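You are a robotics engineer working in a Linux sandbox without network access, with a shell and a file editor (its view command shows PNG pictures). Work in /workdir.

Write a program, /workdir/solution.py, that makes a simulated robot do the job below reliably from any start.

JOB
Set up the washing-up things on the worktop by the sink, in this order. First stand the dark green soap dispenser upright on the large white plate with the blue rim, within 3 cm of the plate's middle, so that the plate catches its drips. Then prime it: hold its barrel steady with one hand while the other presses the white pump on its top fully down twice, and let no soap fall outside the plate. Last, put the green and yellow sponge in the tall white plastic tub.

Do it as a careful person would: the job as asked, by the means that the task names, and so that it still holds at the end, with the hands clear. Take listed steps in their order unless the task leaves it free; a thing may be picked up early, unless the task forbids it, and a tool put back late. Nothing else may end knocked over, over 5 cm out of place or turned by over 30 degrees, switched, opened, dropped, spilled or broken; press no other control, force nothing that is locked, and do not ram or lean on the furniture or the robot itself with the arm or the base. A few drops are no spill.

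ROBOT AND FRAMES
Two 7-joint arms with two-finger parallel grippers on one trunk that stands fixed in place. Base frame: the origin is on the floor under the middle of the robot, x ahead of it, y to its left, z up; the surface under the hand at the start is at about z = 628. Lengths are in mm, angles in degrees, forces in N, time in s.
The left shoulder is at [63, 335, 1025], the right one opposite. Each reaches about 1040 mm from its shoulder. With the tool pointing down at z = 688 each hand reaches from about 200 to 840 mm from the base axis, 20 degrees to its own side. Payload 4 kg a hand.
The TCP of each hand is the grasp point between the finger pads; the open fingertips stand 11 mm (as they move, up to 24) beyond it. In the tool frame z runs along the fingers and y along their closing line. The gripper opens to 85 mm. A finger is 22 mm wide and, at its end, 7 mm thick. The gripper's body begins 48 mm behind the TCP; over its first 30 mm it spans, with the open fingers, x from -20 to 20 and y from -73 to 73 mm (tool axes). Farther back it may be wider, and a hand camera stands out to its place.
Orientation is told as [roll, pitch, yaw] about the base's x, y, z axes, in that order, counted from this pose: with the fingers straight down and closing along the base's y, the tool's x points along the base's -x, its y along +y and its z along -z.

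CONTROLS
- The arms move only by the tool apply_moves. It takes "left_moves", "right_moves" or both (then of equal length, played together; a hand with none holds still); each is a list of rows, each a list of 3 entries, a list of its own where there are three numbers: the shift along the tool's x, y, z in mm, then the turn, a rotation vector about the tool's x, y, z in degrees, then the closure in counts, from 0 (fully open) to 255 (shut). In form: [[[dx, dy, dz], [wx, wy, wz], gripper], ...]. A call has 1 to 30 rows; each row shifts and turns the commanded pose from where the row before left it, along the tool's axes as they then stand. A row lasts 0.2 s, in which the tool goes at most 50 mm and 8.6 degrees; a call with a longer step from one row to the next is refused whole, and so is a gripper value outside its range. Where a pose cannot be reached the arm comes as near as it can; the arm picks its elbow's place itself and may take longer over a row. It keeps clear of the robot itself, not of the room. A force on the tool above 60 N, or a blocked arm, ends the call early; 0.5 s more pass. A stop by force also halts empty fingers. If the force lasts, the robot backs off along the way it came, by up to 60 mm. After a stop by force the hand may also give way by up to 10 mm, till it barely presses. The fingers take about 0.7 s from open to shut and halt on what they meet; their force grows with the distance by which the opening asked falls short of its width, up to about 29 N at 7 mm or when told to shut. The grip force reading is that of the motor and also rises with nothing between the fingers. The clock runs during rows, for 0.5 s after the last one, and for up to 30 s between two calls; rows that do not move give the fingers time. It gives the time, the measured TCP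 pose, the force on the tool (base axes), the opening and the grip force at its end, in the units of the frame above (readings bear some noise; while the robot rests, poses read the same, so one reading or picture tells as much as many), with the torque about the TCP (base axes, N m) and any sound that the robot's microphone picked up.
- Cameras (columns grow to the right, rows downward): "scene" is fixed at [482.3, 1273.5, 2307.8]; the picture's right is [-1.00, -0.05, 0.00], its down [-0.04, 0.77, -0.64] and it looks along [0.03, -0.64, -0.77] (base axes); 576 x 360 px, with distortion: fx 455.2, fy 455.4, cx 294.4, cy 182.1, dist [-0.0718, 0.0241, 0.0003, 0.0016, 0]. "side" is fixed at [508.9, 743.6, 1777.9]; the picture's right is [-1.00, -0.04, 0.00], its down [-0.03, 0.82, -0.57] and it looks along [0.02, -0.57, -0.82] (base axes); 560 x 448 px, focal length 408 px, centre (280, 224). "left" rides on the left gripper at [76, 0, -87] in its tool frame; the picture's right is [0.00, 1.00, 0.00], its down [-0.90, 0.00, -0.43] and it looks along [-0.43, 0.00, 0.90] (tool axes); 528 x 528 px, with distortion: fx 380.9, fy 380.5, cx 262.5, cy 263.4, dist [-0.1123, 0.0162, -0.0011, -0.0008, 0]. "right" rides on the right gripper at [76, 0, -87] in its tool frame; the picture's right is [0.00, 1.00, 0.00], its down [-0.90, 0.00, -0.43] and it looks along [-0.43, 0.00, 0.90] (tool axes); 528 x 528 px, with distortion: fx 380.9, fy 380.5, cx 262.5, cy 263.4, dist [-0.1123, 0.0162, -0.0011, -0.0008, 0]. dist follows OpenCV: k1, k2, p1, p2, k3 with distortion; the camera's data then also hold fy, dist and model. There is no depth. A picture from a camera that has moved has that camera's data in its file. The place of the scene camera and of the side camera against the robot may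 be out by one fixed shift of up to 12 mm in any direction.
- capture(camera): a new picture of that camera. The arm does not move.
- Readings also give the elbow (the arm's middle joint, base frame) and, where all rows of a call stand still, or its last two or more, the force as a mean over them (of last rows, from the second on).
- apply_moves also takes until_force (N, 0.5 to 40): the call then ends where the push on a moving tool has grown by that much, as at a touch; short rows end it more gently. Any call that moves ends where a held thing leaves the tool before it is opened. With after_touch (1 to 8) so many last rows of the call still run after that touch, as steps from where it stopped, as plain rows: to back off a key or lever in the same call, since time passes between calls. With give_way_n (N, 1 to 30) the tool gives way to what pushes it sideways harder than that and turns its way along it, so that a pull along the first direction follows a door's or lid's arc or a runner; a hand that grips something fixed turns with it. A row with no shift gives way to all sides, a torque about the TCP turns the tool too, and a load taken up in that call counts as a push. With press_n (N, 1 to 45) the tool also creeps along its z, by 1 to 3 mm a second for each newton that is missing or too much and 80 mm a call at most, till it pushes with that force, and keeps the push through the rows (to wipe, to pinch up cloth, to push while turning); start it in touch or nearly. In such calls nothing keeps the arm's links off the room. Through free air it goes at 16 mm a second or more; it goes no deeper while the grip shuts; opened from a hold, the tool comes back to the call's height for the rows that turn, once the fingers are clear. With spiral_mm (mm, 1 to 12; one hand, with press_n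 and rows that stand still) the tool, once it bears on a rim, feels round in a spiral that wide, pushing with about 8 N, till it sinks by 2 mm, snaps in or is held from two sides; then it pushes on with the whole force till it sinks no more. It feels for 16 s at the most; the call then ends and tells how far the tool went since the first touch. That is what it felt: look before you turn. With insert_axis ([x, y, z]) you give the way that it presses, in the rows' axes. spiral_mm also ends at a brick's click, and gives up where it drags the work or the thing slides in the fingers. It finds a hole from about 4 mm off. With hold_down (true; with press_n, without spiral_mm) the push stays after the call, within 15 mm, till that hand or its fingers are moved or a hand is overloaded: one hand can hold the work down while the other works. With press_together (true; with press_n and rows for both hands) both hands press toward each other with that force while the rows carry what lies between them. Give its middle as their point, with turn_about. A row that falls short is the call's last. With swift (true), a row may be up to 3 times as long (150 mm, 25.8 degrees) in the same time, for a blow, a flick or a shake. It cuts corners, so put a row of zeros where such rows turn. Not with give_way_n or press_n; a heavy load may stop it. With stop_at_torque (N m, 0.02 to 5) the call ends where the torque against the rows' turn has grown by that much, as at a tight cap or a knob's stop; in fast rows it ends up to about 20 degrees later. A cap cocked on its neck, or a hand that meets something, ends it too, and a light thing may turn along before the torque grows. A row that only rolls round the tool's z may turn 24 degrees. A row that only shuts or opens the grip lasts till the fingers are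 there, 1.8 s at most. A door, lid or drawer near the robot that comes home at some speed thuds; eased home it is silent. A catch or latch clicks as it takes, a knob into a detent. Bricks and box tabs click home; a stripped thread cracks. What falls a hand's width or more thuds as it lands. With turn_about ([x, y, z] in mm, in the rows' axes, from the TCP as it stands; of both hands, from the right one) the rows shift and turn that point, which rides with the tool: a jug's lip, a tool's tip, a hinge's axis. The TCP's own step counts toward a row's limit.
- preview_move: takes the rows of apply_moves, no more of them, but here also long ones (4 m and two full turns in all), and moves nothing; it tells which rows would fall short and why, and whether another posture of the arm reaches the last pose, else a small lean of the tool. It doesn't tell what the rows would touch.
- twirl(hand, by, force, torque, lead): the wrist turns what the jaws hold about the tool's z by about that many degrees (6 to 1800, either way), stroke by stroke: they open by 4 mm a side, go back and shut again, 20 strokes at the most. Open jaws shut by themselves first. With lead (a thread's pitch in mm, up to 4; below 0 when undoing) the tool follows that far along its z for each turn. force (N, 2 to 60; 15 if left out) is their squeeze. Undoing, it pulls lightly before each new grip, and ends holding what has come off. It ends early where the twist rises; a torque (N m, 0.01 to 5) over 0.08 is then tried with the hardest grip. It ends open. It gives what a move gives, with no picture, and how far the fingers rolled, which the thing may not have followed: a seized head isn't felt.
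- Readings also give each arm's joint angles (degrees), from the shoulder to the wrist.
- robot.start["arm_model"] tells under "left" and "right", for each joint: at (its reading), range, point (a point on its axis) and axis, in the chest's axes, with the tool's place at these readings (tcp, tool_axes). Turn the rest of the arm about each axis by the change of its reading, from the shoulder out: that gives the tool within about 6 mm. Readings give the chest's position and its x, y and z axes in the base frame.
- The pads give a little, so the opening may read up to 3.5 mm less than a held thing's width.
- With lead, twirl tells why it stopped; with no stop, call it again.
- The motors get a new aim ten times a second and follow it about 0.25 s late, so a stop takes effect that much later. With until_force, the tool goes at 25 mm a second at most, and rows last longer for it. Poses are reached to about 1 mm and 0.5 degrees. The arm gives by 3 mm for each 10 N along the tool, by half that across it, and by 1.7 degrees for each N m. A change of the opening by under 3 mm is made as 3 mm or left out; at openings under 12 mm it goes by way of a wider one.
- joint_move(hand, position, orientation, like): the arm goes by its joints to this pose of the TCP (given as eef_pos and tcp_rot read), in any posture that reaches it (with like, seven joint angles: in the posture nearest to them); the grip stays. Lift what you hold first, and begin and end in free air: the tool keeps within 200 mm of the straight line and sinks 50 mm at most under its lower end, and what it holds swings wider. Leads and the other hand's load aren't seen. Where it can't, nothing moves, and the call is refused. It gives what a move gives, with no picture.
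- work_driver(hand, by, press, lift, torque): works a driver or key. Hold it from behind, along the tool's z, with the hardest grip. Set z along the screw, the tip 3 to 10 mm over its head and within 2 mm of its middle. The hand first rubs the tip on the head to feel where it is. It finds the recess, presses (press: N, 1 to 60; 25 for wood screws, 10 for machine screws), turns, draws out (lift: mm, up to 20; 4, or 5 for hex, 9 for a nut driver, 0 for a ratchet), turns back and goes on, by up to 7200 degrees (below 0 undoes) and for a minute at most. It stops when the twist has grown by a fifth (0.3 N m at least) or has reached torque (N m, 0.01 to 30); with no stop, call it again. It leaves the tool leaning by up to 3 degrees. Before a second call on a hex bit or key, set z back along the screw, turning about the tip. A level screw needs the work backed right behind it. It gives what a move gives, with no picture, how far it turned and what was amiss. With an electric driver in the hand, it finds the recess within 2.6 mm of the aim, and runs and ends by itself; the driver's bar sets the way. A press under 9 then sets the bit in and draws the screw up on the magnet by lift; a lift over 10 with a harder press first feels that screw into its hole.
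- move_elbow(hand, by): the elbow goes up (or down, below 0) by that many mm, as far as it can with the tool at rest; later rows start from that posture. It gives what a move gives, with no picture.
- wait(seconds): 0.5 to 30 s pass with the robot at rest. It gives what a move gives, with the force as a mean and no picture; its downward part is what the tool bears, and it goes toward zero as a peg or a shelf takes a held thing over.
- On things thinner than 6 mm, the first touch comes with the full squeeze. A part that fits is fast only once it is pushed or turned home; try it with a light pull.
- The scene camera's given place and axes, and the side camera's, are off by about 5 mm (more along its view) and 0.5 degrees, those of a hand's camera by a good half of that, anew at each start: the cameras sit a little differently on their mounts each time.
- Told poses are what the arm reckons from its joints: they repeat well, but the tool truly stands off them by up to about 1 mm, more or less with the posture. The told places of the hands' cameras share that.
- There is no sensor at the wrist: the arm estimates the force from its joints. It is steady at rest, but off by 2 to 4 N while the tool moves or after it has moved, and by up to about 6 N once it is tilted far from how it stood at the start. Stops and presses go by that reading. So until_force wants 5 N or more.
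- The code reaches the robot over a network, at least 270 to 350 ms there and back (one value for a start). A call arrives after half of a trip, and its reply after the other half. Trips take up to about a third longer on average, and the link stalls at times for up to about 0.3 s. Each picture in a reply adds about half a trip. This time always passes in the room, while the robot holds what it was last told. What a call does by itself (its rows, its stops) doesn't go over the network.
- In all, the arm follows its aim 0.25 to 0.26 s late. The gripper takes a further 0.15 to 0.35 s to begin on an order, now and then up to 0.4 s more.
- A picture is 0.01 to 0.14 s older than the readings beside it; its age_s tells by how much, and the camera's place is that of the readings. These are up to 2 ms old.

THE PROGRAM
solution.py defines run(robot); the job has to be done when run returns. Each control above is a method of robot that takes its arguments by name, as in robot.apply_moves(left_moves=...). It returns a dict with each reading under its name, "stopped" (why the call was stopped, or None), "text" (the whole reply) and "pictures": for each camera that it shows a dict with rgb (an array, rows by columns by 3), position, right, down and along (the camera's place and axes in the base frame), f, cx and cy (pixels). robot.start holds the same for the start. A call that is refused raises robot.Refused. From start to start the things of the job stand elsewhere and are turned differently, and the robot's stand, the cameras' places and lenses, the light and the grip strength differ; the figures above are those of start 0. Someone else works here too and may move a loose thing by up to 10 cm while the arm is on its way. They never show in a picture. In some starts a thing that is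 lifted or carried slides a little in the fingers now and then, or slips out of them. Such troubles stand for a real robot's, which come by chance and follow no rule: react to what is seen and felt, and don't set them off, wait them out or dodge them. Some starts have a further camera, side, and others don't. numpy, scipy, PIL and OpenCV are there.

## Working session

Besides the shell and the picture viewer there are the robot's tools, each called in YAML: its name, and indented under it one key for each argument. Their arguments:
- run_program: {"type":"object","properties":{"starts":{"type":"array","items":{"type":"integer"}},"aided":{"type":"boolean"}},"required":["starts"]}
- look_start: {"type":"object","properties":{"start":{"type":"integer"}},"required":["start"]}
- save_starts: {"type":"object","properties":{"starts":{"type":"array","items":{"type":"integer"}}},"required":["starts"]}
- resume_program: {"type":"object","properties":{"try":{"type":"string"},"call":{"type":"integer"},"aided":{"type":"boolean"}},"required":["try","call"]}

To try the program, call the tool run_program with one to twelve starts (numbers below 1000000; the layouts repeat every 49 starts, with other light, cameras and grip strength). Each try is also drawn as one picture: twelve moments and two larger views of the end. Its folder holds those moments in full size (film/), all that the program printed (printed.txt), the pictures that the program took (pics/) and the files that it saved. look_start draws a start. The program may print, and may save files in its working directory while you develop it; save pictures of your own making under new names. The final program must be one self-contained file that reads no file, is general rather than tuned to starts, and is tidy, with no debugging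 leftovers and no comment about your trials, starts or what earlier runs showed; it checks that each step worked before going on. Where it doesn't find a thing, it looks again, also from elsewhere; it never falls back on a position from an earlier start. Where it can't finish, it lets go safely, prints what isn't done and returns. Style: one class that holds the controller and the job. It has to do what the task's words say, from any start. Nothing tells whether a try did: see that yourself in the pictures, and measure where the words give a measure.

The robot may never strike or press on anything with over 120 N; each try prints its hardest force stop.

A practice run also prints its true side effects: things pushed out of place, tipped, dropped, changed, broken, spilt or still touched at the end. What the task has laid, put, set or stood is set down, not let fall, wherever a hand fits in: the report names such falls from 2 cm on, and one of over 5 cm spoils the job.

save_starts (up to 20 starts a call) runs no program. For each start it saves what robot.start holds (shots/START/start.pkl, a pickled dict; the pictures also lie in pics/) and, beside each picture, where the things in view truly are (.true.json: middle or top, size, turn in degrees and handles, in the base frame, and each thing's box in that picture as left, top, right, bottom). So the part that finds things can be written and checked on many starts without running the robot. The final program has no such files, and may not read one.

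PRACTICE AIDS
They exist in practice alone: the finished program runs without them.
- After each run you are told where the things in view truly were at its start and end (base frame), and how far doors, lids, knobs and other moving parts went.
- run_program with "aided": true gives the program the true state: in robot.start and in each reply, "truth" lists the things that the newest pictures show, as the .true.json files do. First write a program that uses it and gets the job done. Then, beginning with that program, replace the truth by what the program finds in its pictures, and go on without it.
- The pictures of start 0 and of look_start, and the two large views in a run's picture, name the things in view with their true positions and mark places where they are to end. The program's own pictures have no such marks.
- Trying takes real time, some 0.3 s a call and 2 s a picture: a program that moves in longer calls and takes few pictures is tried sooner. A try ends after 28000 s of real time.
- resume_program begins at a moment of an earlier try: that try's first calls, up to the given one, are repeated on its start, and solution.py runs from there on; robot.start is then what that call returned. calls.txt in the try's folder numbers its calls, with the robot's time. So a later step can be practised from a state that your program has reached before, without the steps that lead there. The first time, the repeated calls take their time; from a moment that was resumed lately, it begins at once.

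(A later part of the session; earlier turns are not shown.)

View /workdir/out/m1.png

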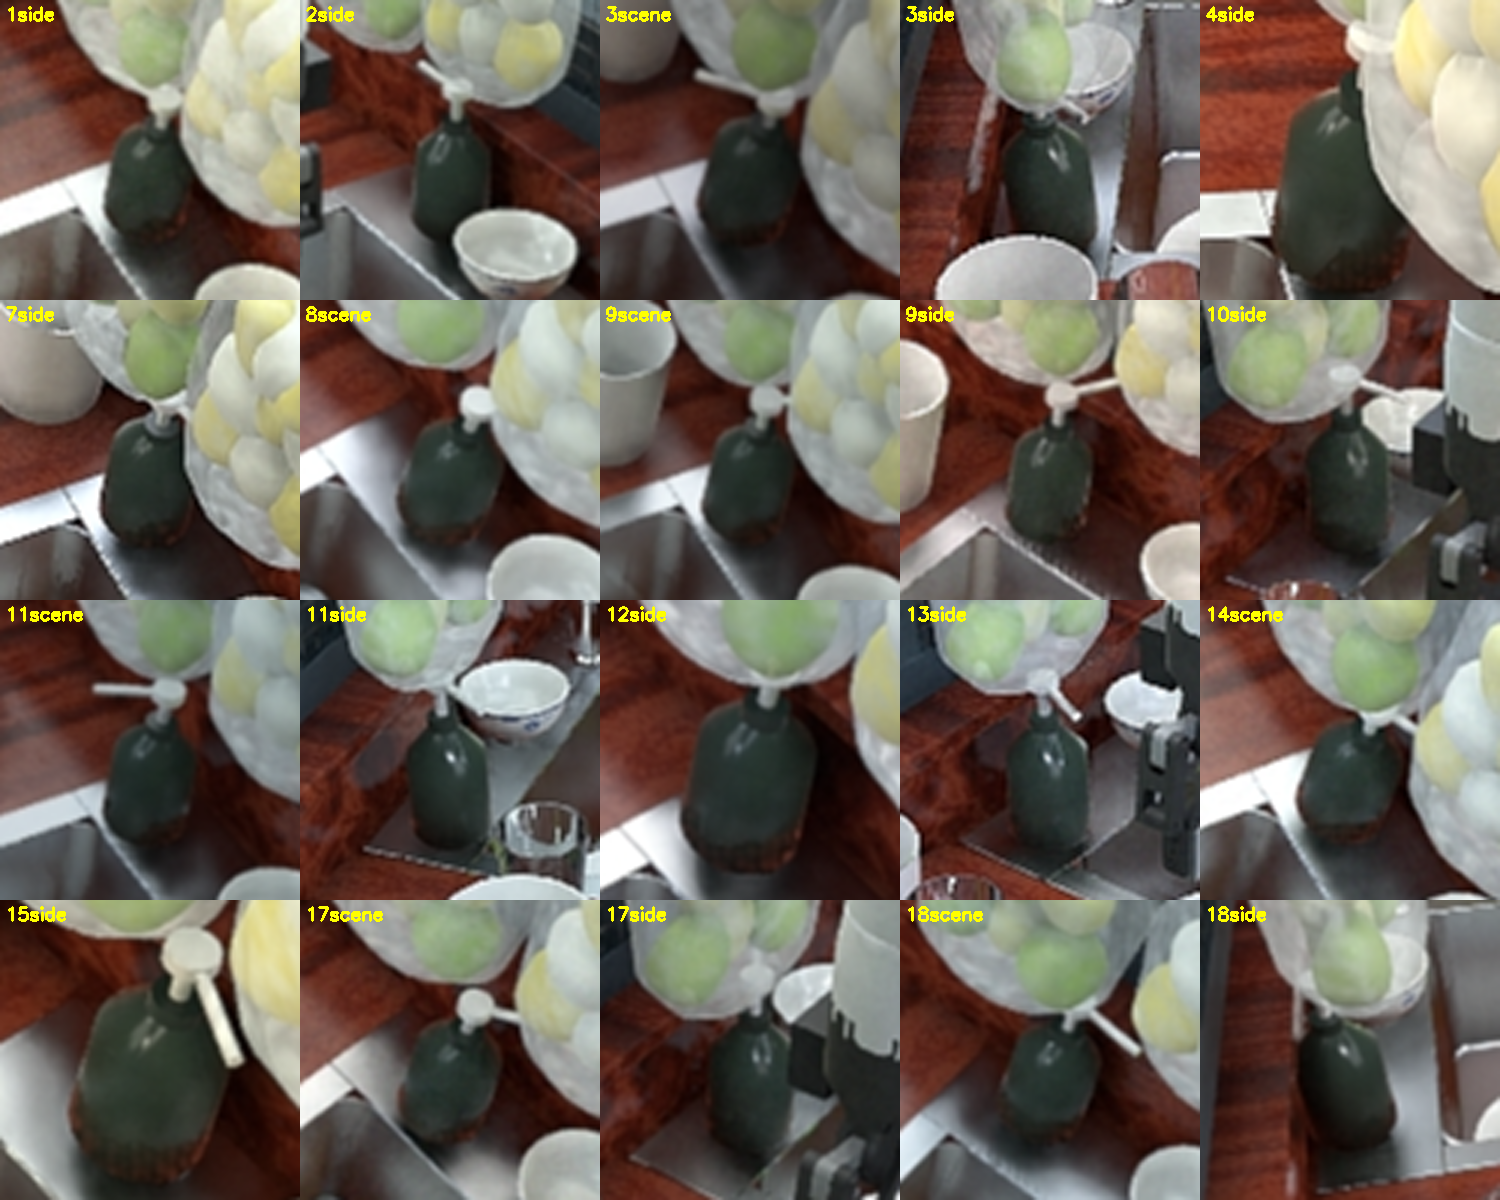

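View /workdir/out/m2.png

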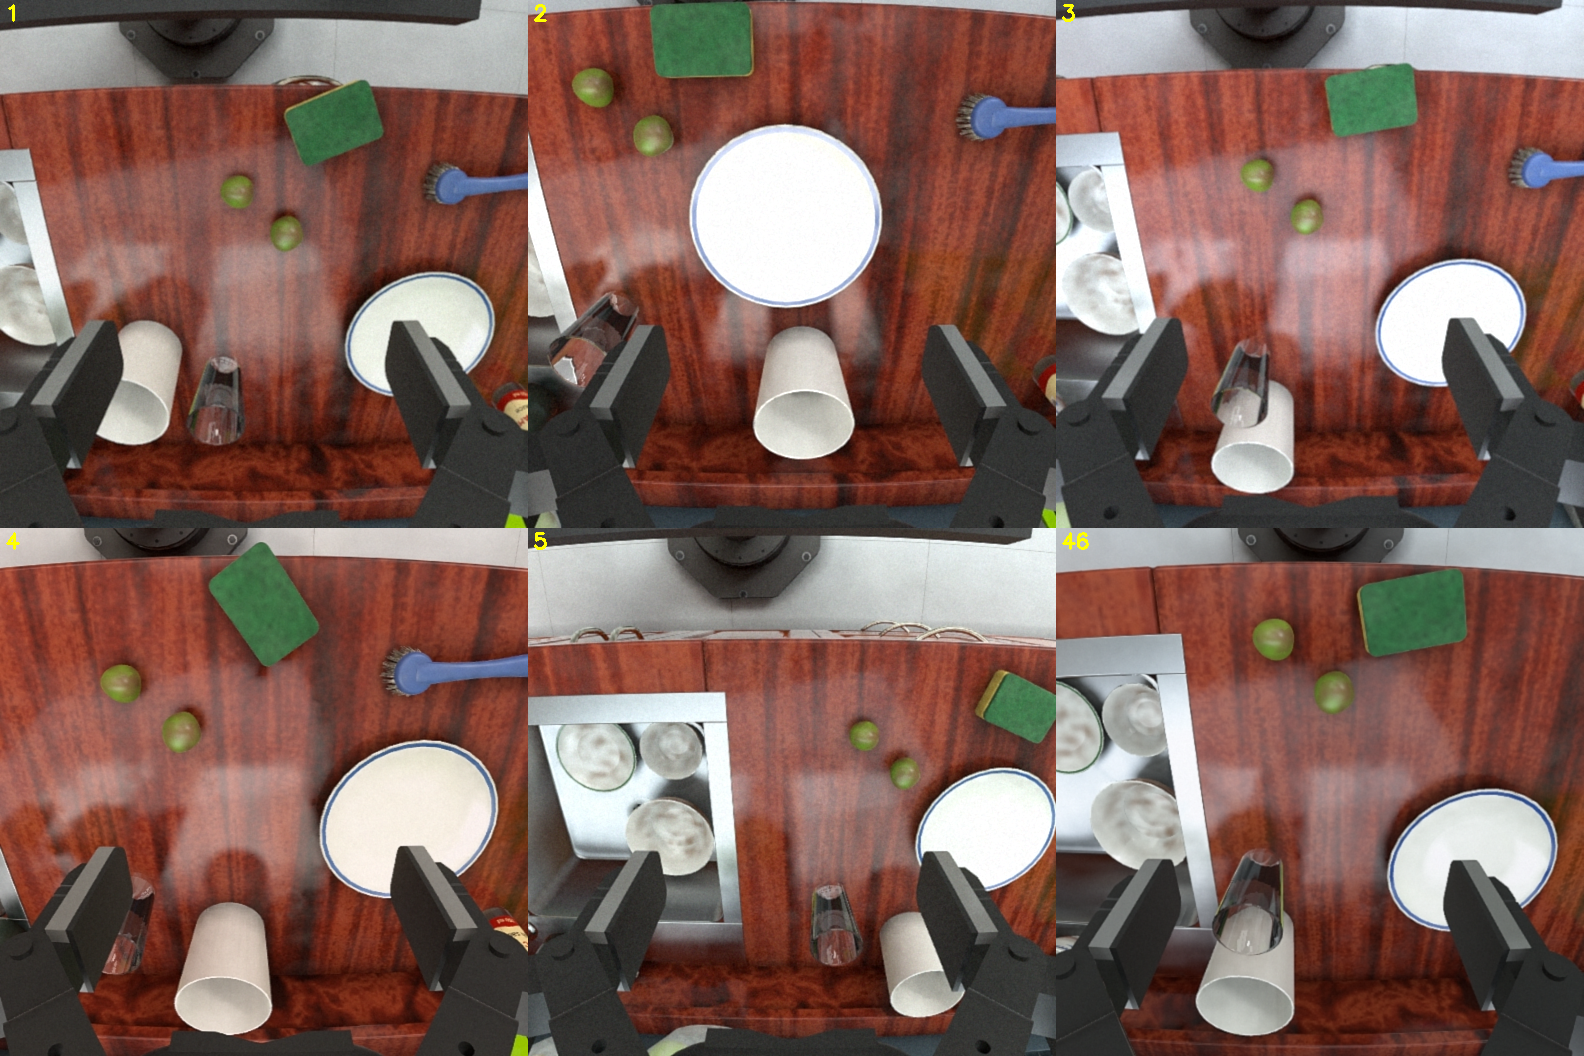

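```bash
cd /workdir; cat > tools/base.py <<'E'
import numpy as np, cv2, pickle, time
from scipy.spatial.transform import Rotation as Rot
R0=np.diag([-1.,1.,-1.])
def rot_of(rpy): return Rot.from_euler('xyz',rpy,degrees=True).as_matrix()@R0
def rpy_of(R): return Rot.from_matrix(R@R0).as_euler('xyz',degrees=True)
def aim(heading,tilt,roll=0):
    """tool z leans by tilt from straight down toward heading; roll 0: camera on the upper/far side"""
    return Rot.from_euler('ZYZ',[heading,180-tilt,180+roll],degrees=True).as_matrix()
class Kin:
    def __init__(s,m,chest):
        s.q0=np.array(m['at']); s.lim=np.array(m['range'])
        s.p=np.array(m['point'])+chest; s.a=np.array(m['axis']); s.a/=np.linalg.norm(s.a,axis=1)[:,None]
        s.tcp=np.array(m['tcp'])+chest; s.R=Rot.from_matrix(np.array(m['tool_axes']).T).as_matrix()
    def fk(s,q):
        R=np.eye(3); t=np.zeros(3); P=[];A=[]
        for i in range(7):
            P.append(R@s.p[i]+t); A.append(R@s.a[i])
            Ri=Rot.from_rotvec(s.a[i]*np.radians(q[i]-s.q0[i])).as_matrix()
            t=t+R@(s.p[i]-Ri@s.p[i]); R=R@Ri
        return R@s.tcp+t,R@s.R,np.array(P),np.array(A)
    def ik(s,p,R,q,it=100):
        q=np.array(q,float)
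        for _ in range(it):
            pp,RR,P,A=s.fk(q)
            e=np.r_[p-pp,300*Rot.from_matrix(R@RR.T).as_rotvec()]
            if np.linalg.norm(e)<0.2: return q
            J=np.vstack([np.cross(A,pp-P).T,300*A.T])
            d=np.degrees(J.T@np.linalg.solve(J@J.T+400*np.eye(6),e))
            d*=min(1,15/np.abs(d).max())
            q=np.clip(q+d,s.lim[:,0]+1,s.lim[:,1]-1)
        return None
class X:
    def __init__(s,robot):
        s.r=robot; s.s=robot.start; s.grip={'left':0,'right':0}; s.log=[]
    def pose(s,h): return np.array(s.s[h+'_eef_pos']),rot_of(s.s[h+'_tcp_rot'])
    def show(s,h,tag=''):
        d=s.s; print(tag,h,'t',d['time'],d[h+'_eef_pos'],d[h+'_tcp_rot'],'F',d[h+'_wrist_force'],'gap',d[h+'_finger_gap'],d[h+'_grip_force'],'q',d[h+'_joint angles'],'el',d[h+'_elbow'],'stop',d['stopped'],list(d.get('pictures',{})),flush=True)
    def rows(s,h,p,R,step=40,ang=7):
        p0,Ra=s.pose(h); w=Rot.from_matrix(Ra.T@R).as_rotvec()
        n=int(max(1,np.ceil(np.linalg.norm(p-p0)/step),np.ceil(np.degrees(np.linalg.norm(w))/ang)))
        out=[]
        for k in range(n):
            Rk=Ra@Rot.from_rotvec(w*k/n).as_matrix()
            out.append([(Rk.T@(p-p0)/n).tolist(),np.degrees(w/n).tolist(),s.grip[h]])
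        return out
    def go(s,h,p,R=None,step=40,tag='go',**kw):
        if R is None: R=s.pose(h)[1]
        rows=s.rows(h,np.array(p,float),R,step)
        for i in range(0,len(rows),30):
            s.s=s.r.apply_moves(**{h+'_moves':rows[i:i+30]},**kw)
            if s.s['stopped']: break
        s.show(h,tag)
    def jm(s,h,p,R,like=None):
        kw={} if like is None else {'like':[float(a) for a in like]}
        s.s=s.r.joint_move(hand=h,position=[float(a) for a in p],orientation=rpy_of(R).tolist(),**kw); s.show(h,'jm')
    def setgrip(s,h,g,n=1):
        s.grip[h]=g; s.s=s.r.apply_moves(**{h+'_moves':[[[0,0,0],[0,0,0],g]]*n}); s.show(h,f'grip{g}')
    def cap(s,c,tag=''):
        d=s.r.capture(camera=c); s.log.append((tag,c,d['pictures'][c],{k:v for k,v in s.s.items() if k!='pictures'}))
        pickle.dump(s.log,open('log.pkl','wb')); return d
def project(pic,P):
    P=np.atleast_2d(P)-pic['position']; x=P@pic['right'];y=P@pic['down'];z=P@pic['along']
    x=x/z;y=y/z;k=pic.get('dist',np.zeros(5));r=x*x+y*y;f=1+k[0]*r+k[1]*r*r+k[4]*r**3
    xd=x*f+2*k[2]*x*y+k[3]*(r+2*x*x); yd=y*f+k[2]*(r+2*y*y)+2*k[3]*x*y
    return np.c_[pic['f']*xd+pic['cx'],pic.get('fy',pic['f'])*yd+pic['cy']]
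def rays(pic,uv):
    K=np.array([[pic['f'],0,pic['cx']],[0,pic.get('fy',pic['f']),pic['cy']],[0,0,1]])
    n=cv2.undistortPointsIter(np.array(uv,float).reshape(-1,1,2),K,np.array(pic.get('dist',np.zeros(5)),float),None,None,(3,30,1e-6)).reshape(-1,2)
    return n[:,:1]*pic['right']+n[:,1:]*pic['down']+pic['along']
def triang(obs):
    A=np.zeros((3,3));b=np.zeros(3)
    for pic,uv in obs:
        d=rays(pic,[uv])[0];d/=np.linalg.norm(d);M=np.eye(3)-np.outer(d,d);A+=M;b+=M@pic['position']
    return np.linalg.solve(A,b)
E
cat > tools/t1.py <<'E'
import sys; sys.path.insert(0,'tools')
from base import *
np.set_printoptions(precision=1,suppress=True,linewidth=150)
print(aim(0,0),aim(0,90),aim(0,0,180),sep='\n')
d=pickle.load(open('shots/0/start.pkl','rb'))
K={h:Kin(d['arm_model'][h],np.array(d['chest position'])) for h in ('left','right')}
for h in K:
    print(h,K[h].fk(np.zeros(7)))
for s in (1,4,46):
    e=pickle.load(open(f'shots/{s}/start.pkl','rb'))
    for h in K: print(K[h].fk(e[h+'_joint angles'])[0]-e[h+'_eef_pos'],e[h+'_joint angles'],e[h+'_tcp_rot'],e['pictures'][h]['f'],e['pictures'][h]['dist'],e['pictures'][h]['rgb'].shape)
rng=np.random.default_rng(0)
for p,R in [([560,-200,900],aim(0,75)),([450,-250,1000],aim(0,70)),([783,-135,865],aim(10,75))]:
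    print(p)
    for k in range(12):
        q=K['right'].ik(np.array(p,float),R,np.array([0,10,0,80,0,0,0])+rng.normal(size=7)*[30,20,30,20,60,60,100])
        if q is not None: print('  ',q,K['right'].fk(q)[2][3])
E
python3 tools/t1.py
```

```text
[[ 1.  0.  0.]
 [ 0. -1.  0.]
 [ 0.  0. -1.]]
[[-0. -0.  1.]
 [ 0. -1.  0.]
 [ 1.  0.  0.]]
[[-1. -0.  0.]
 [-0.  1.  0.]
 [-0. -0. -1.]]
left (array([  60.2,  328.6, 2069.3]), array([[-1., -0., -0.],
       [ 0., -1., -0.],
       [-0., -0.,  1.]]), array([[  60.1,  330.1,  896.3],
       [  60.1,  335.5, 1024.7],
       [  60.1,  341.9, 1235.1],
       [  60.1,  335.4, 1445.4],
       [  60. ,  329.1, 1653.8],
       [  60.1,  328.9, 1759.8],
       [  60.1,  328.7, 1927.2]]), array([[ 0.,  0., -1.],
       [ 0.,  1.,  0.],
       [-0.,  0.,  1.],
       [ 0.,  1.,  0.],
       [-0., -0.,  1.],
       [ 0.,  1.,  0.],
       [-0., -0.,  1.]]))
right (array([  60.1, -328.6, 2069.3]), array([[-1.,  0.,  0.],
       [-0., -1., -0.],
       [ 0., -0.,  1.]]), array([[  60.1, -329.9,  896.3],
       [  60.1, -335.2, 1024.7],
       [  60.2, -341.6, 1235.1],
       [  60.1, -335.3, 1445.4],
       [  60.1, -328.9, 1653.9],
       [  60.1, -328.8, 1759.7],
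       [  60. , -328.6, 1927.2]]), array([[ 0.,  0.,  1.],
       [ 0.,  1.,  0.],
       [-0.,  0., -1.],
       [-0.,  1.,  0.],
       [-0.,  0., -1.],
       [-0.,  1.,  0.],
       [-0.,  0., -1.]]))
[ 0.5  0.4 -0.3] [27.3, -1.0, -0.8, 82.0, 0.1, 98.9, 151.9] [0.0, -0.1, 0.0] 380.9 [-0.1  0.  -0.  -0.   0. ] (528, 528, 3)
[0.  0.3 0.3] [31.7, 3.6, -0.5, 78.9, 0.0, 97.4, 147.7] [0.0, 0.0, 0.0] 380.9 [-0.1  0.  -0.  -0.   0. ] (528, 528, 3)
[ 0.   0.2 -0.4] [-55.4, 14.4, -84.8, 86.9, 14.3, 91.7, 151.3] [-0.1, 0.0, -0.1] 380.9 [-0.1  0.  -0.  -0.   0. ] (528, 528, 3)
[0.6 0.3 0.5] [-15.0, 4.5, 23.3, 85.7, -1.9, 90.2, -141.8] [0.1, 0.1, 0.0] 380.9 [-0.1  0.  -0.  -0.   0. ] (528, 528, 3)
[ 0.1  0.2 -0.7] [51.3, 20.7, 7.4, 64.5, -2.6, 94.9, 135.4] [0.0, 0.0, 0.0] 380.9 [-0.1  0.  -0.  -0.   0. ] (528, 528, 3)
[ 0.1 -0.1  0.1] [-1.8, 1.0, 10.3, 80.6, -0.2, 98.4, -168.0] [0.0, 0.0, 0.0] 380.9 [-0.1  0.  -0.  -0.   0. ] (528, 528, 3)
[560, -200, 900]
   [-111.1  -70.4 -121.   143.8   -9.6  -68.1  -59.1] [ 189.1   47.1 1160.6]
   [  -3.4   70.7  -51.4  143.8  -26.6 -115.6   33.6] [ 454.4 -361.2 1168.3]
[450, -250, 1000]
[783, -135, 865]
   [ 40.6  63.3  34.  105.3  -5.  -54.3 -29.6] [ 350.9  -88.9 1210.2]
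   [ 32.8  60.1  21.8 104.9  -7.  -55.4 -17.2] [ 370.8 -136.3 1232.2]
   [-13.6  75.1 -52.7 103.1  -9.1 -66.3  53.7] [ 452.3 -432.9 1137.4]
   [-156.   -59.  -167.   104.1   -4.8  -56.4   -9.9] [ 382.7 -166.4 1240.4]
   [ -4.6  66.1 -35.6 103.4 -10.3 -63.3  35.7] [ 441.6 -367.2 1198.3]
   [ 16.1  58.5  -3.3 104.3  -9.7 -58.4   5.8] [ 406.3 -235.8 1244.5]
   [-129.6  -75.  -122.7  103.1    2.4  -53.2  -57.8] [ 308.4   -6.2 1128.7]
   [ 39.   62.5  31.3 105.2  -5.5 -54.5 -26.8] [ 355.5  -99.2 1216.1]
   [ 48.2  68.7  46.9 105.5  -2.2 -53.4 -44.2] [ 328.1  -41.3 1173. ]
   [ -20.1  117.  -104.5  102.9    1.3  -72.5  115.6] [ 410.1 -472.2  839.1]
   [169.6 -68.  139.6 105.5  -7.6 -64.1  39.8] [ 445.2 -383.9 1186.2]
```

```bash
cd /workdir; cat > tools/e1.py <<'E'
def run(robot):
    np.set_printoptions(precision=1,suppress=True,linewidth=150)
    x=X(robot); x.show('right'); x.show('left')
    K={h:Kin(x.s['arm_model'][h],np.array(x.s['chest position'])) for h in ('left','right')}
    def jm(h,p,R,seed):
        q=K[h].ik(np.array(p,float),R,seed); print('ik',q)
        x.jm(h,p,R,q)
    jm('right',[480,-300,1080],aim(10,40),[10,20,0,110,0,0,0]); x.cap('right','a')
    print(x.s['text'])
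    jm('right',[600,-209,930],aim(0,70),[10,60,0,120,0,-60,0]); x.cap('right','b'); x.cap('scene'); x.cap('side')
    x.go('right',[640,-209,880],aim(0,75)); x.cap('right','c')
    print(x.s['text'])
    x.go('right',[660,-130,900],aim(-20,75)); x.cap('right','d')
    x.go('right',[660,-300,900],aim(25,75)); x.cap('right','e')
    x.go('right',[620,-260,1000],aim(0,90)); x.cap('right','f')
    x.go('right',[620,-100,1000],aim(0,90)); x.cap('right','g')
    x.go('right',[620,-400,1000],aim(0,90)); x.cap('right','h')
    x.go('right',[580,-100,1030],aim(45,90)); x.cap('right','i')
    # look at the left gripper
    x.go('left',[450,330,1000],aim(0,0,180)); x.cap('left','plate')
    x.go('right',[450,50,1030],aim(80,90)); x.cap('right','grip1')
    x.go('left',[450,330,1000],aim(0,0,90)); x.cap('right','grip2')
    x.setgrip('left',255); x.cap('right','grip3'); x.cap('left','shut')
    x.setgrip('left',180); x.cap('right','grip4')
    x.setgrip('left',100); x.cap('right','grip5')
    x.setgrip('left',0)
E
cat tools/base.py tools/e1.py > solution.py
```

```text
(no output)
```

run_program:
  starts: [2]

```text
start 2: the program ran to its end; ended at 57 s after 34 calls; force stops 0; side effects: none; picture: runs/004_start2/film.png
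truly, at the start (base frame, mm): dish soap dispenser middle [783.0, -209.0, 875.0], turned 178.0 degrees; dinner plate middle [479.0, 200.0, 824.0], turned -90.0 degrees; soap pump middle [783.0, -200.0, 965.0], slid to -0.0 (shut 0.0, open 14.0); sponge middle [289.0, 120.0, 826.0]; white tub middle [686.0, 221.0, 875.0], turned 158.0 degrees; muddy lime middle [379.0, 60.0, 829.0], turned -90.0 degrees; sink tap spout middle [692.0, -562.0, 1154.0], turned to 0.0 degrees (shut 0.0, open 60.0); muddy lime middle [329.0, 0.0, 828.0], turned -90.0 degrees; tall glass middle [609.0, -31.0, 868.0], turned -90.0 degrees; dish brush middle [350.0, 510.0, 830.0], turned -85.0 degrees
truly, at the end (base frame, mm): dish soap dispenser middle [783.0, -209.0, 875.0], turned 178.0 degrees; dinner plate middle [479.0, 200.0, 824.0], turned -90.0 degrees; soap pump middle [783.0, -200.0, 965.0], slid to -0.0 (shut 0.0, open 14.0); sponge middle [289.0, 120.0, 826.0]; white tub middle [686.0, 221.0, 875.0], turned 158.0 degrees; muddy lime middle [379.0, 60.0, 829.0], turned -90.0 degrees; muddy lime middle [329.0, 0.0, 828.0], turned -90.0 degrees; tall glass middle [610.0, -31.0, 868.0], turned -89.0 degrees; dish brush middle [350.0, 510.0, 830.0], turned -85.0 degrees; bag of chayote middle [745.0, -120.0, 1234.0], turned -90.0 degrees; opened fish sauce bottle cap middle [720.0, 610.0, 1004.0], turned -90.0 degrees; top window-side drawer middle [435.0, 262.0, 608.0], slid to -0.0 (shut 0.0, open 360.0); opened fish sauce bottle middle [720.0, 610.0, 910.0], turned -90.0 degrees
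truly, parts that move: soap pump slides from 0 (shut) to 14 (open) mm: -0 at the start, -0 to -0 on the way, -0 at the end; sink tap spout turns from 0 (shut) to 60 (open) degrees: 0 at the start, 0 to 0 on the way, 0 at the end; sink tap lever turns from 0 (shut) to 40 (open) degrees: -0 at the start, -0 to -0 on the way, -0 at the end; top window-side drawer slides from 0 (shut) to 360 (open) mm: -0 at the start, -0 to -0 on the way, -0 at the end
1271.9]
right joints allow a turn about the tool's z of: [290.0, -300.0]
chest position: [0.1, 0.0, 1024.8]
chest axes: [[1.0, 0.0, 0.0], [0.0, 1.0, 0.0], [0.0, 0.0, 1.0]]
go right t 20.6 [659.8, -129.9, 900.2] [-0.1, 74.7, 159.5] F [-1.1, -1.1, 1.1] gap 85.2 0.1 q [32.4, 54.7, -16.3, 107.1, -65.8, -78.1, 23.7] el [352.1, -150.9, 1269.0] stop None []
go right t 24.1 [660.2, -300.2, 899.5] [-0.6, 75.0, -155.5] F [-0.7, -0.7, 0.9] gap 85.2 0.0 q [-25.9, 51.6, -12.6, 125.7, 41.6, -65.9, 5.1] el [353.0, -478.0, 1288.0] stop None []
go right t 26.5 [620.1, -260.3, 1000.2] [111.7, 89.7, -68.2] F [-1.9, -2.4, -1.4] gap 85.2 0.0 q [-4.4, 51.8, -26.5, 141.0, -12.0, -103.9, 18.4] el [386.9, -361.9, 1287.0] stop None []
go right t 29.7 [620.2, -99.2, 1000.2] [-90.6, 89.7, 89.5] F [-1.6, -0.9, 0.3] gap 85.2 0.0 q [15.8, 55.2, -37.5, 126.1, -34.5, -104.3, 26.7] el [392.0, -243.1, 1268.0] stop None []
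go right t 33.4 [620.5, -398.7, 1000.8] [137.2, 89.9, -42.7] F [-1.5, -2.2, -0.6] gap 85.2 0.1 q [-25.4, 48.4, -13.0, 141.3, 16.6, -96.0, 12.0] el [341.1, -470.1, 1304.9] stop None []
go right t 37.2 [579.7, -101.6, 1029.3] [108.2, 90.0, -27.0] F [-2.3, -1.1, 1.9] gap 85.2 0.1 q [-13.1, 43.4, -20.0, 133.9, 42.9, -77.5, 7.0] el [339.1, -401.0, 1332.0] stop None []
go left t 40.0 [450.2, 330.5, 999.8] [-0.1, 0.0, 0.1] F [0.7, -1.0, 0.5] gap 85.2 0.1 q [-19.8, 15.8, -24.9, 98.6, 7.0, 67.2, 172.9] el [162.9, 372.9, 1430.1] stop None []
go right t 42.7 [449.3, 50.5, 1030.2] [53.8, 89.9, -46.2] F [-1.0, -2.2, -0.5] gap 85.2 0.1 q [-5.7, 45.3, -25.2, 125.8, 70.0, -69.3, -4.3] el [354.9, -365.0, 1322.0] stop None []
go left t 46.8 [450.2, 330.2, 999.6] [-0.1, -0.3, 90.3] F [0.0, -0.7, -0.4] gap 85.2 0.2 q [-7.8, 14.3, -9.9, 99.0, 3.0, 66.8, 86.7] el [161.0, 349.1, 1432.9] stop None []
grip255 left t 49.6 [450.2, 330.2, 999.4] [-0.1, -0.3, 90.1] F [-0.1, -0.5, -0.6] gap 0.0 35.1 q [-7.8, 14.3, -9.9, 99.1, 3.0, 66.8, 86.9] el [161.0, 349.1, 1432.9] stop None []
grip180 left t 52.3 [450.2, 330.2, 999.4] [-0.1, -0.3, 90.1] F [-0.1, -0.8, -0.6] gap 24.8 0.0 q [-7.8, 14.3, -9.9, 99.1, 3.0, 66.8, 86.9] el [161.0, 349.1, 1432.9] stop None []
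grip100 left t 54.5 [450.2, 330.3, 999.4] [-0.1, -0.3, 90.1] F [0.0, -0.6, -0.7] gap 52.0 0.0 q [-7.8, 14.3, -9.9, 99.1, 3.0, 66.8, 86.9] el [161.0, 349.1, 1432.9] stop None []
grip0 left t 56.8 [450.2, 330.2, 999.4] [-0.1, -0.3, 90.1] F [-0.1, -0.7, -0.5] gap 84.8 0.1 q [-7.8, 14.3, -9.9, 99.1, 3.0, 66.8, 86.9] el [161.0, 349.1, 1432.9] stop None []
```

```bash
cd /workdir; ls runs/004_start2 runs/004_start2/pics; head -60 runs/004_start2/printed.txt; cat runs/004_start2/calls.txt | head -5
```

```text
runs/004_start2:
calls.txt
film
film.png
log.pkl
pics
printed.txt
solution.py

runs/004_start2/pics:
000_left.json
000_left.png
000_right.json
000_right.png
000_scene.json
000_scene.png
000_side.json
000_side.png
003_right.json
003_right.png
006_right.json
006_right.png
007_scene.json
007_scene.png
008_side.json
008_side.png
010_right.json
010_right.png
012_right.json
012_right.png
015_right.json
015_right.png
017_right.json
017_right.png
020_right.json
020_right.png
022_right.json
022_right.png
025_right.json
025_right.png
027_left.json
027_left.png
030_right.json
030_right.png
032_right.json
032_right.png
035_right.json
035_right.png
036_left.json
036_left.png
038_right.json
038_right.png
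040_right.json
040_right.png
 right t 0.0 [309.9, -575.3, 1183.9] [0.0, 0.0, -0.1] F [0.0, 0.0, 0.0] gap 85.2 0.0 q [-31.8, 5.1, 14.7, 75.9, -1.3, 99.1, -133.7] el [90.0, -355.1, 1444.1] stop None ['scene', 'right', 'left', 'side']
 left t 0.0 [411.4, 207.0, 1157.2] [-0.1, 0.0, 0.0] F [0.0, 0.0, 0.0] gap 85.2 0.0 q [-6.1, 10.1, -31.5, 76.6, 5.2, 94.8, 155.4] el [129.0, 344.1, 1440.2] stop None ['scene', 'right', 'left', 'side']
ik [-10.6  -8.8  -7.6 121.8 -19.5  28.9  26.6]
jm right t 8.9 [480.1, -300.1, 1079.9] [-0.2, 39.9, -170.3] F [-1.2, 0.0, -0.5] gap 85.2 0.1 q [-8.1, -8.7, -5.5, 121.8, -18.3, 28.8, 25.1] el [-5.0, -326.0, 1441.0] stop None []
time: 8.9
left_eef_pos: [411.4, 207.0, 1157.2]
left_tcp_rot: [-0.1, 0.0, 0.0]
left_wrist_force: [0.7, -0.4, 0.5]
left_moment: [0.05, 0.09, 0.04]
left_finger_gap: 85.2
left_grip_force: 0.0
left_joint angles: [-6.1, 10.1, -31.5, 76.6, 5.2, 94.8, 155.4]
left_elbow: [129.0, 344.1, 1440.2]
right_eef_pos: [480.1, -300.1, 1079.9]
right_tcp_rot: [-0.2, 39.9, -170.3]
right_wrist_force: [-1.2, 0.0, -0.5]
right_moment: [0.2, -0.03, 0.19]
right_finger_gap: 85.2
right_grip_force: 0.1
right_joint angles: [-8.1, -8.7, -5.5, 121.8, -18.3, 28.8, 25.1]
right_elbow: [-5.0, -326.0, 1441.0]
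chest position: [0.1, 0.0, 1024.8]
chest axes: [[1.0, 0.0, 0.0], [0.0, 1.0, 0.0], [0.0, 0.0, 1.0]]
ik [ 23.4  39.5  -3.  138.8 -26.6 -69.3   2.7]
jm right t 15.4 [600.0, -209.1, 929.2] [0.0, 69.8, -179.9] F [-1.9, 0.8, 1.2] gap 85.2 0.0 q [23.9, 39.3, -2.1, 138.7, -26.2, -68.6, 2.2] el [306.0, -227.0, 1350.0] stop None []
go right t 18.3 [640.4, -209.5, 881.1] [0.3, 75.3, -179.7] F [-0.7, -0.4, -0.5] gap 85.2 0.0 q [22.9, 54.0, -0.1, 132.4, -22.5, -81.3, -2.4] el [376.0, -202.9, 1271.9] stop None []
time: 18.3
left_eef_pos: [411.3, 207.0, 1157.2]
left_tcp_rot: [-0.1, 0.0, 0.0]
left_wrist_force: [1.5, -0.8, -0.5]
left_moment: [0.13, 0.15, 0.06]
left_finger_gap: 85.2
left_grip_force: 0.1
left_joint angles: [-6.1, 10.0, -31.5, 76.6, 5.2, 94.7, 155.4]
left_elbow: [129.0, 344.1, 1440.2]
right_eef_pos: [640.4, -209.5, 881.1]
right_tcp_rot: [0.3, 75.3, -179.7]
right_wrist_force: [-0.7, -0.4, -0.5]
right_moment: [0.11, 0.18, 0.23]
right_finger_gap: 85.2
right_grip_force: 0.0
right_joint angles: [22.9, 54.0, -0.1, 132.4, -22.5, -81.3, -2.4]
right_elbow: [376.0, -202.9, 1271.9]
right joints allow a turn about the tool's z of: [290.0, -300.0]
chest position: [0.1, 0.0, 1024.8]
chest axes: [[1.0, 0.0, 0.0], [0.0, 1.0, 0.0], [0.0, 0.0, 1.0]]
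go right t 20.6 [659.8, -129.9, 900.2] [-0.1, 74.7, 159.5] F [-1.1, -1.1, 1.1] gap 85.2 0.1 q [32.4, 54.7, -16.3, 107.1, -65.8, -78.1, 23.7] el [352.1, -150.9, 1269.0] stop None []
go right t 24.1 [660.2, -300.2, 899.5] [-0.6, 75.0, -155.5] F [-0.7, -0.7, 0.9] gap 85.2 0.0 q [-25.9, 51.6, -12.6, 125.7, 41.6, -65.9, 5.1] el [353.0, -478.0, 1288.0] stop None []
go right t 26.5 [620.1, -260.3, 1000.2] [111.7, 89.7, -68.2] F [-1.9, -2.4, -1.4] gap 85.2 0.0 q [-4.4, 51.8, -26.5, 141.0, -12.0, -103.9, 18.4] el [386.9, -361.9, 1287.0] stop None []
go right t 29.7 [620.2, -99.2, 1000.2] [-90.6, 89.7, 89.5] F [-1.6, -0.9, 0.3] gap 85.2 0.0 q [15.8, 55.2, -37.5, 126.1, -34.5, -104.3, 26.7] el [392.0, -243.1, 1268.0] stop None []
go right t 33.4 [620.5, -398.7, 1000.8] [137.2, 89.9, -42.7] F [-1.5, -2.2, -0.6] gap 85.2 0.1 q [-25.4, 48.4, -13.0, 141.3, 16.6, -96.0, 12.0] el [341.1, -470.1, 1304.9] stop None []
go right t 37.2 [579.7, -101.6, 1029.3] [108.2, 90.0, -27.0] F [-2.3, -1.1, 1.9] gap 85.2 0.1 q [-13.1, 43.4, -20.0, 133.9, 42.9, -77.5, 7.0] el [339.1, -401.0, 1332.0] stop None []
go left t 40.0 [450.2, 330.5, 999.8] [-0.1, 0.0, 0.1] F [0.7, -1.0, 0.5] gap 85.2 0.1 q [-19.8, 15.8, -24.9, 98.6, 7.0, 67.2, 172.9] el [162.9, 372.9, 1430.1] stop None []
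go right t 42.7 [449.3, 50.5, 1030.2] [53.8, 89.9, -46.2] F [-1.0, -2.2, -0.5] gap 85.2 0.1 q [-5.7, 45.3, -25.2, 125.8, 70.0, -69.3, -4.3] el [354.9, -365.0, 1322.0] stop None []
go left t 46.8 [450.2, 330.2, 999.6] [-0.1, -0.3, 90.3] F [0.0, -0.7, -0.4] gap 85.2 0.2 q [-7.8, 14.3, -9.9, 99.0, 3.0, 66.8, 86.7] el [161.0, 349.1, 1432.9] stop None []
grip255 left t 49.6 [450.2, 330.2, 999.4] [-0.1, -0.3, 90.1] F [-0.1, -0.5, -0.6] gap 0.0 35.1 q [-7.8, 14.3, -9.9, 99.1, 3.0, 66.8, 86.9] el [161.0, 349.1, 1432.9] stop None []
grip180 left t 52.3 [450.2, 330.2, 999.4] [-0.1, -0.3, 90.1] F [-0.1, -0.8, -0.6] gap 24.8 0.0 q [-7.8, 14.3, -9.9, 99.1, 3.0, 66.8, 86.9] el [161.0, 349.1, 1432.9] stop None []
grip100 left t 54.5 [450.2, 330.3, 999.4] [-0.1, -0.3, 90.1] F [0.0, -0.6, -0.7] gap 52.0 0.0 q [-7.8, 14.3, -9.9, 99.1, 3.0, 66.8, 86.9] el [161.0, 349.1, 1432.9] stop None []
grip0 left t 56.8 [450.2, 330.2, 999.4] [-0.1, -0.3, 90.1] F [-0.1, -0.7, -0.5] gap 84.8 0.1 q [-7.8, 14.3, -9.9, 99.1, 3.0, 66.8, 86.9] el [161.0, 349.1, 1432.9] stop None []
1 8.9 s joint_move
2 9.3 s capture
3 15.4 s joint_move
4 15.8 s capture
5 16.4 s capture
```

```bash
cd /workdir; cat > tools/mp.py <<'E'
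import sys,cv2,numpy as np,os
out=sys.argv[1]; cols=int(sys.argv[2]); sc=float(sys.argv[3]); ims=[]
for f in sys.argv[4:]:
    im=cv2.imread(f); im=cv2.resize(im,None,fx=sc,fy=sc,interpolation=cv2.INTER_AREA if sc<1 else cv2.INTER_CUBIC)
    cv2.putText(im,os.path.basename(f)[:-4],(5,18),0,0.55,(0,255,255),2); ims.append(im)
H=max(i.shape[0] for i in ims);W=max(i.shape[1] for i in ims)
rows=(len(ims)+cols-1)//cols
M=np.zeros((rows*H,cols*W,3),np.uint8)
for k,i in enumerate(ims):
    M[k//cols*H:k//cols*H+i.shape[0],k%cols*W:k%cols*W+i.shape[1]]=i
cv2.imwrite(out,M)
E
P=runs/004_start2/pics; python3 tools/mp.py out/m1.png 3 1 $P/003_right.png $P/006_right.png $P/010_right.png $P/012_right.png $P/015_right.png $P/017_right.png $P/020_right.png $P/022_right.png $P/025_right.png; python3 tools/mp.py out/m2.png 3 1 $P/030_right.png $P/032_right.png $P/035_right.png $P/038_right.png $P/027_left.png $P/036_left.png
```

```text
(no output)
```

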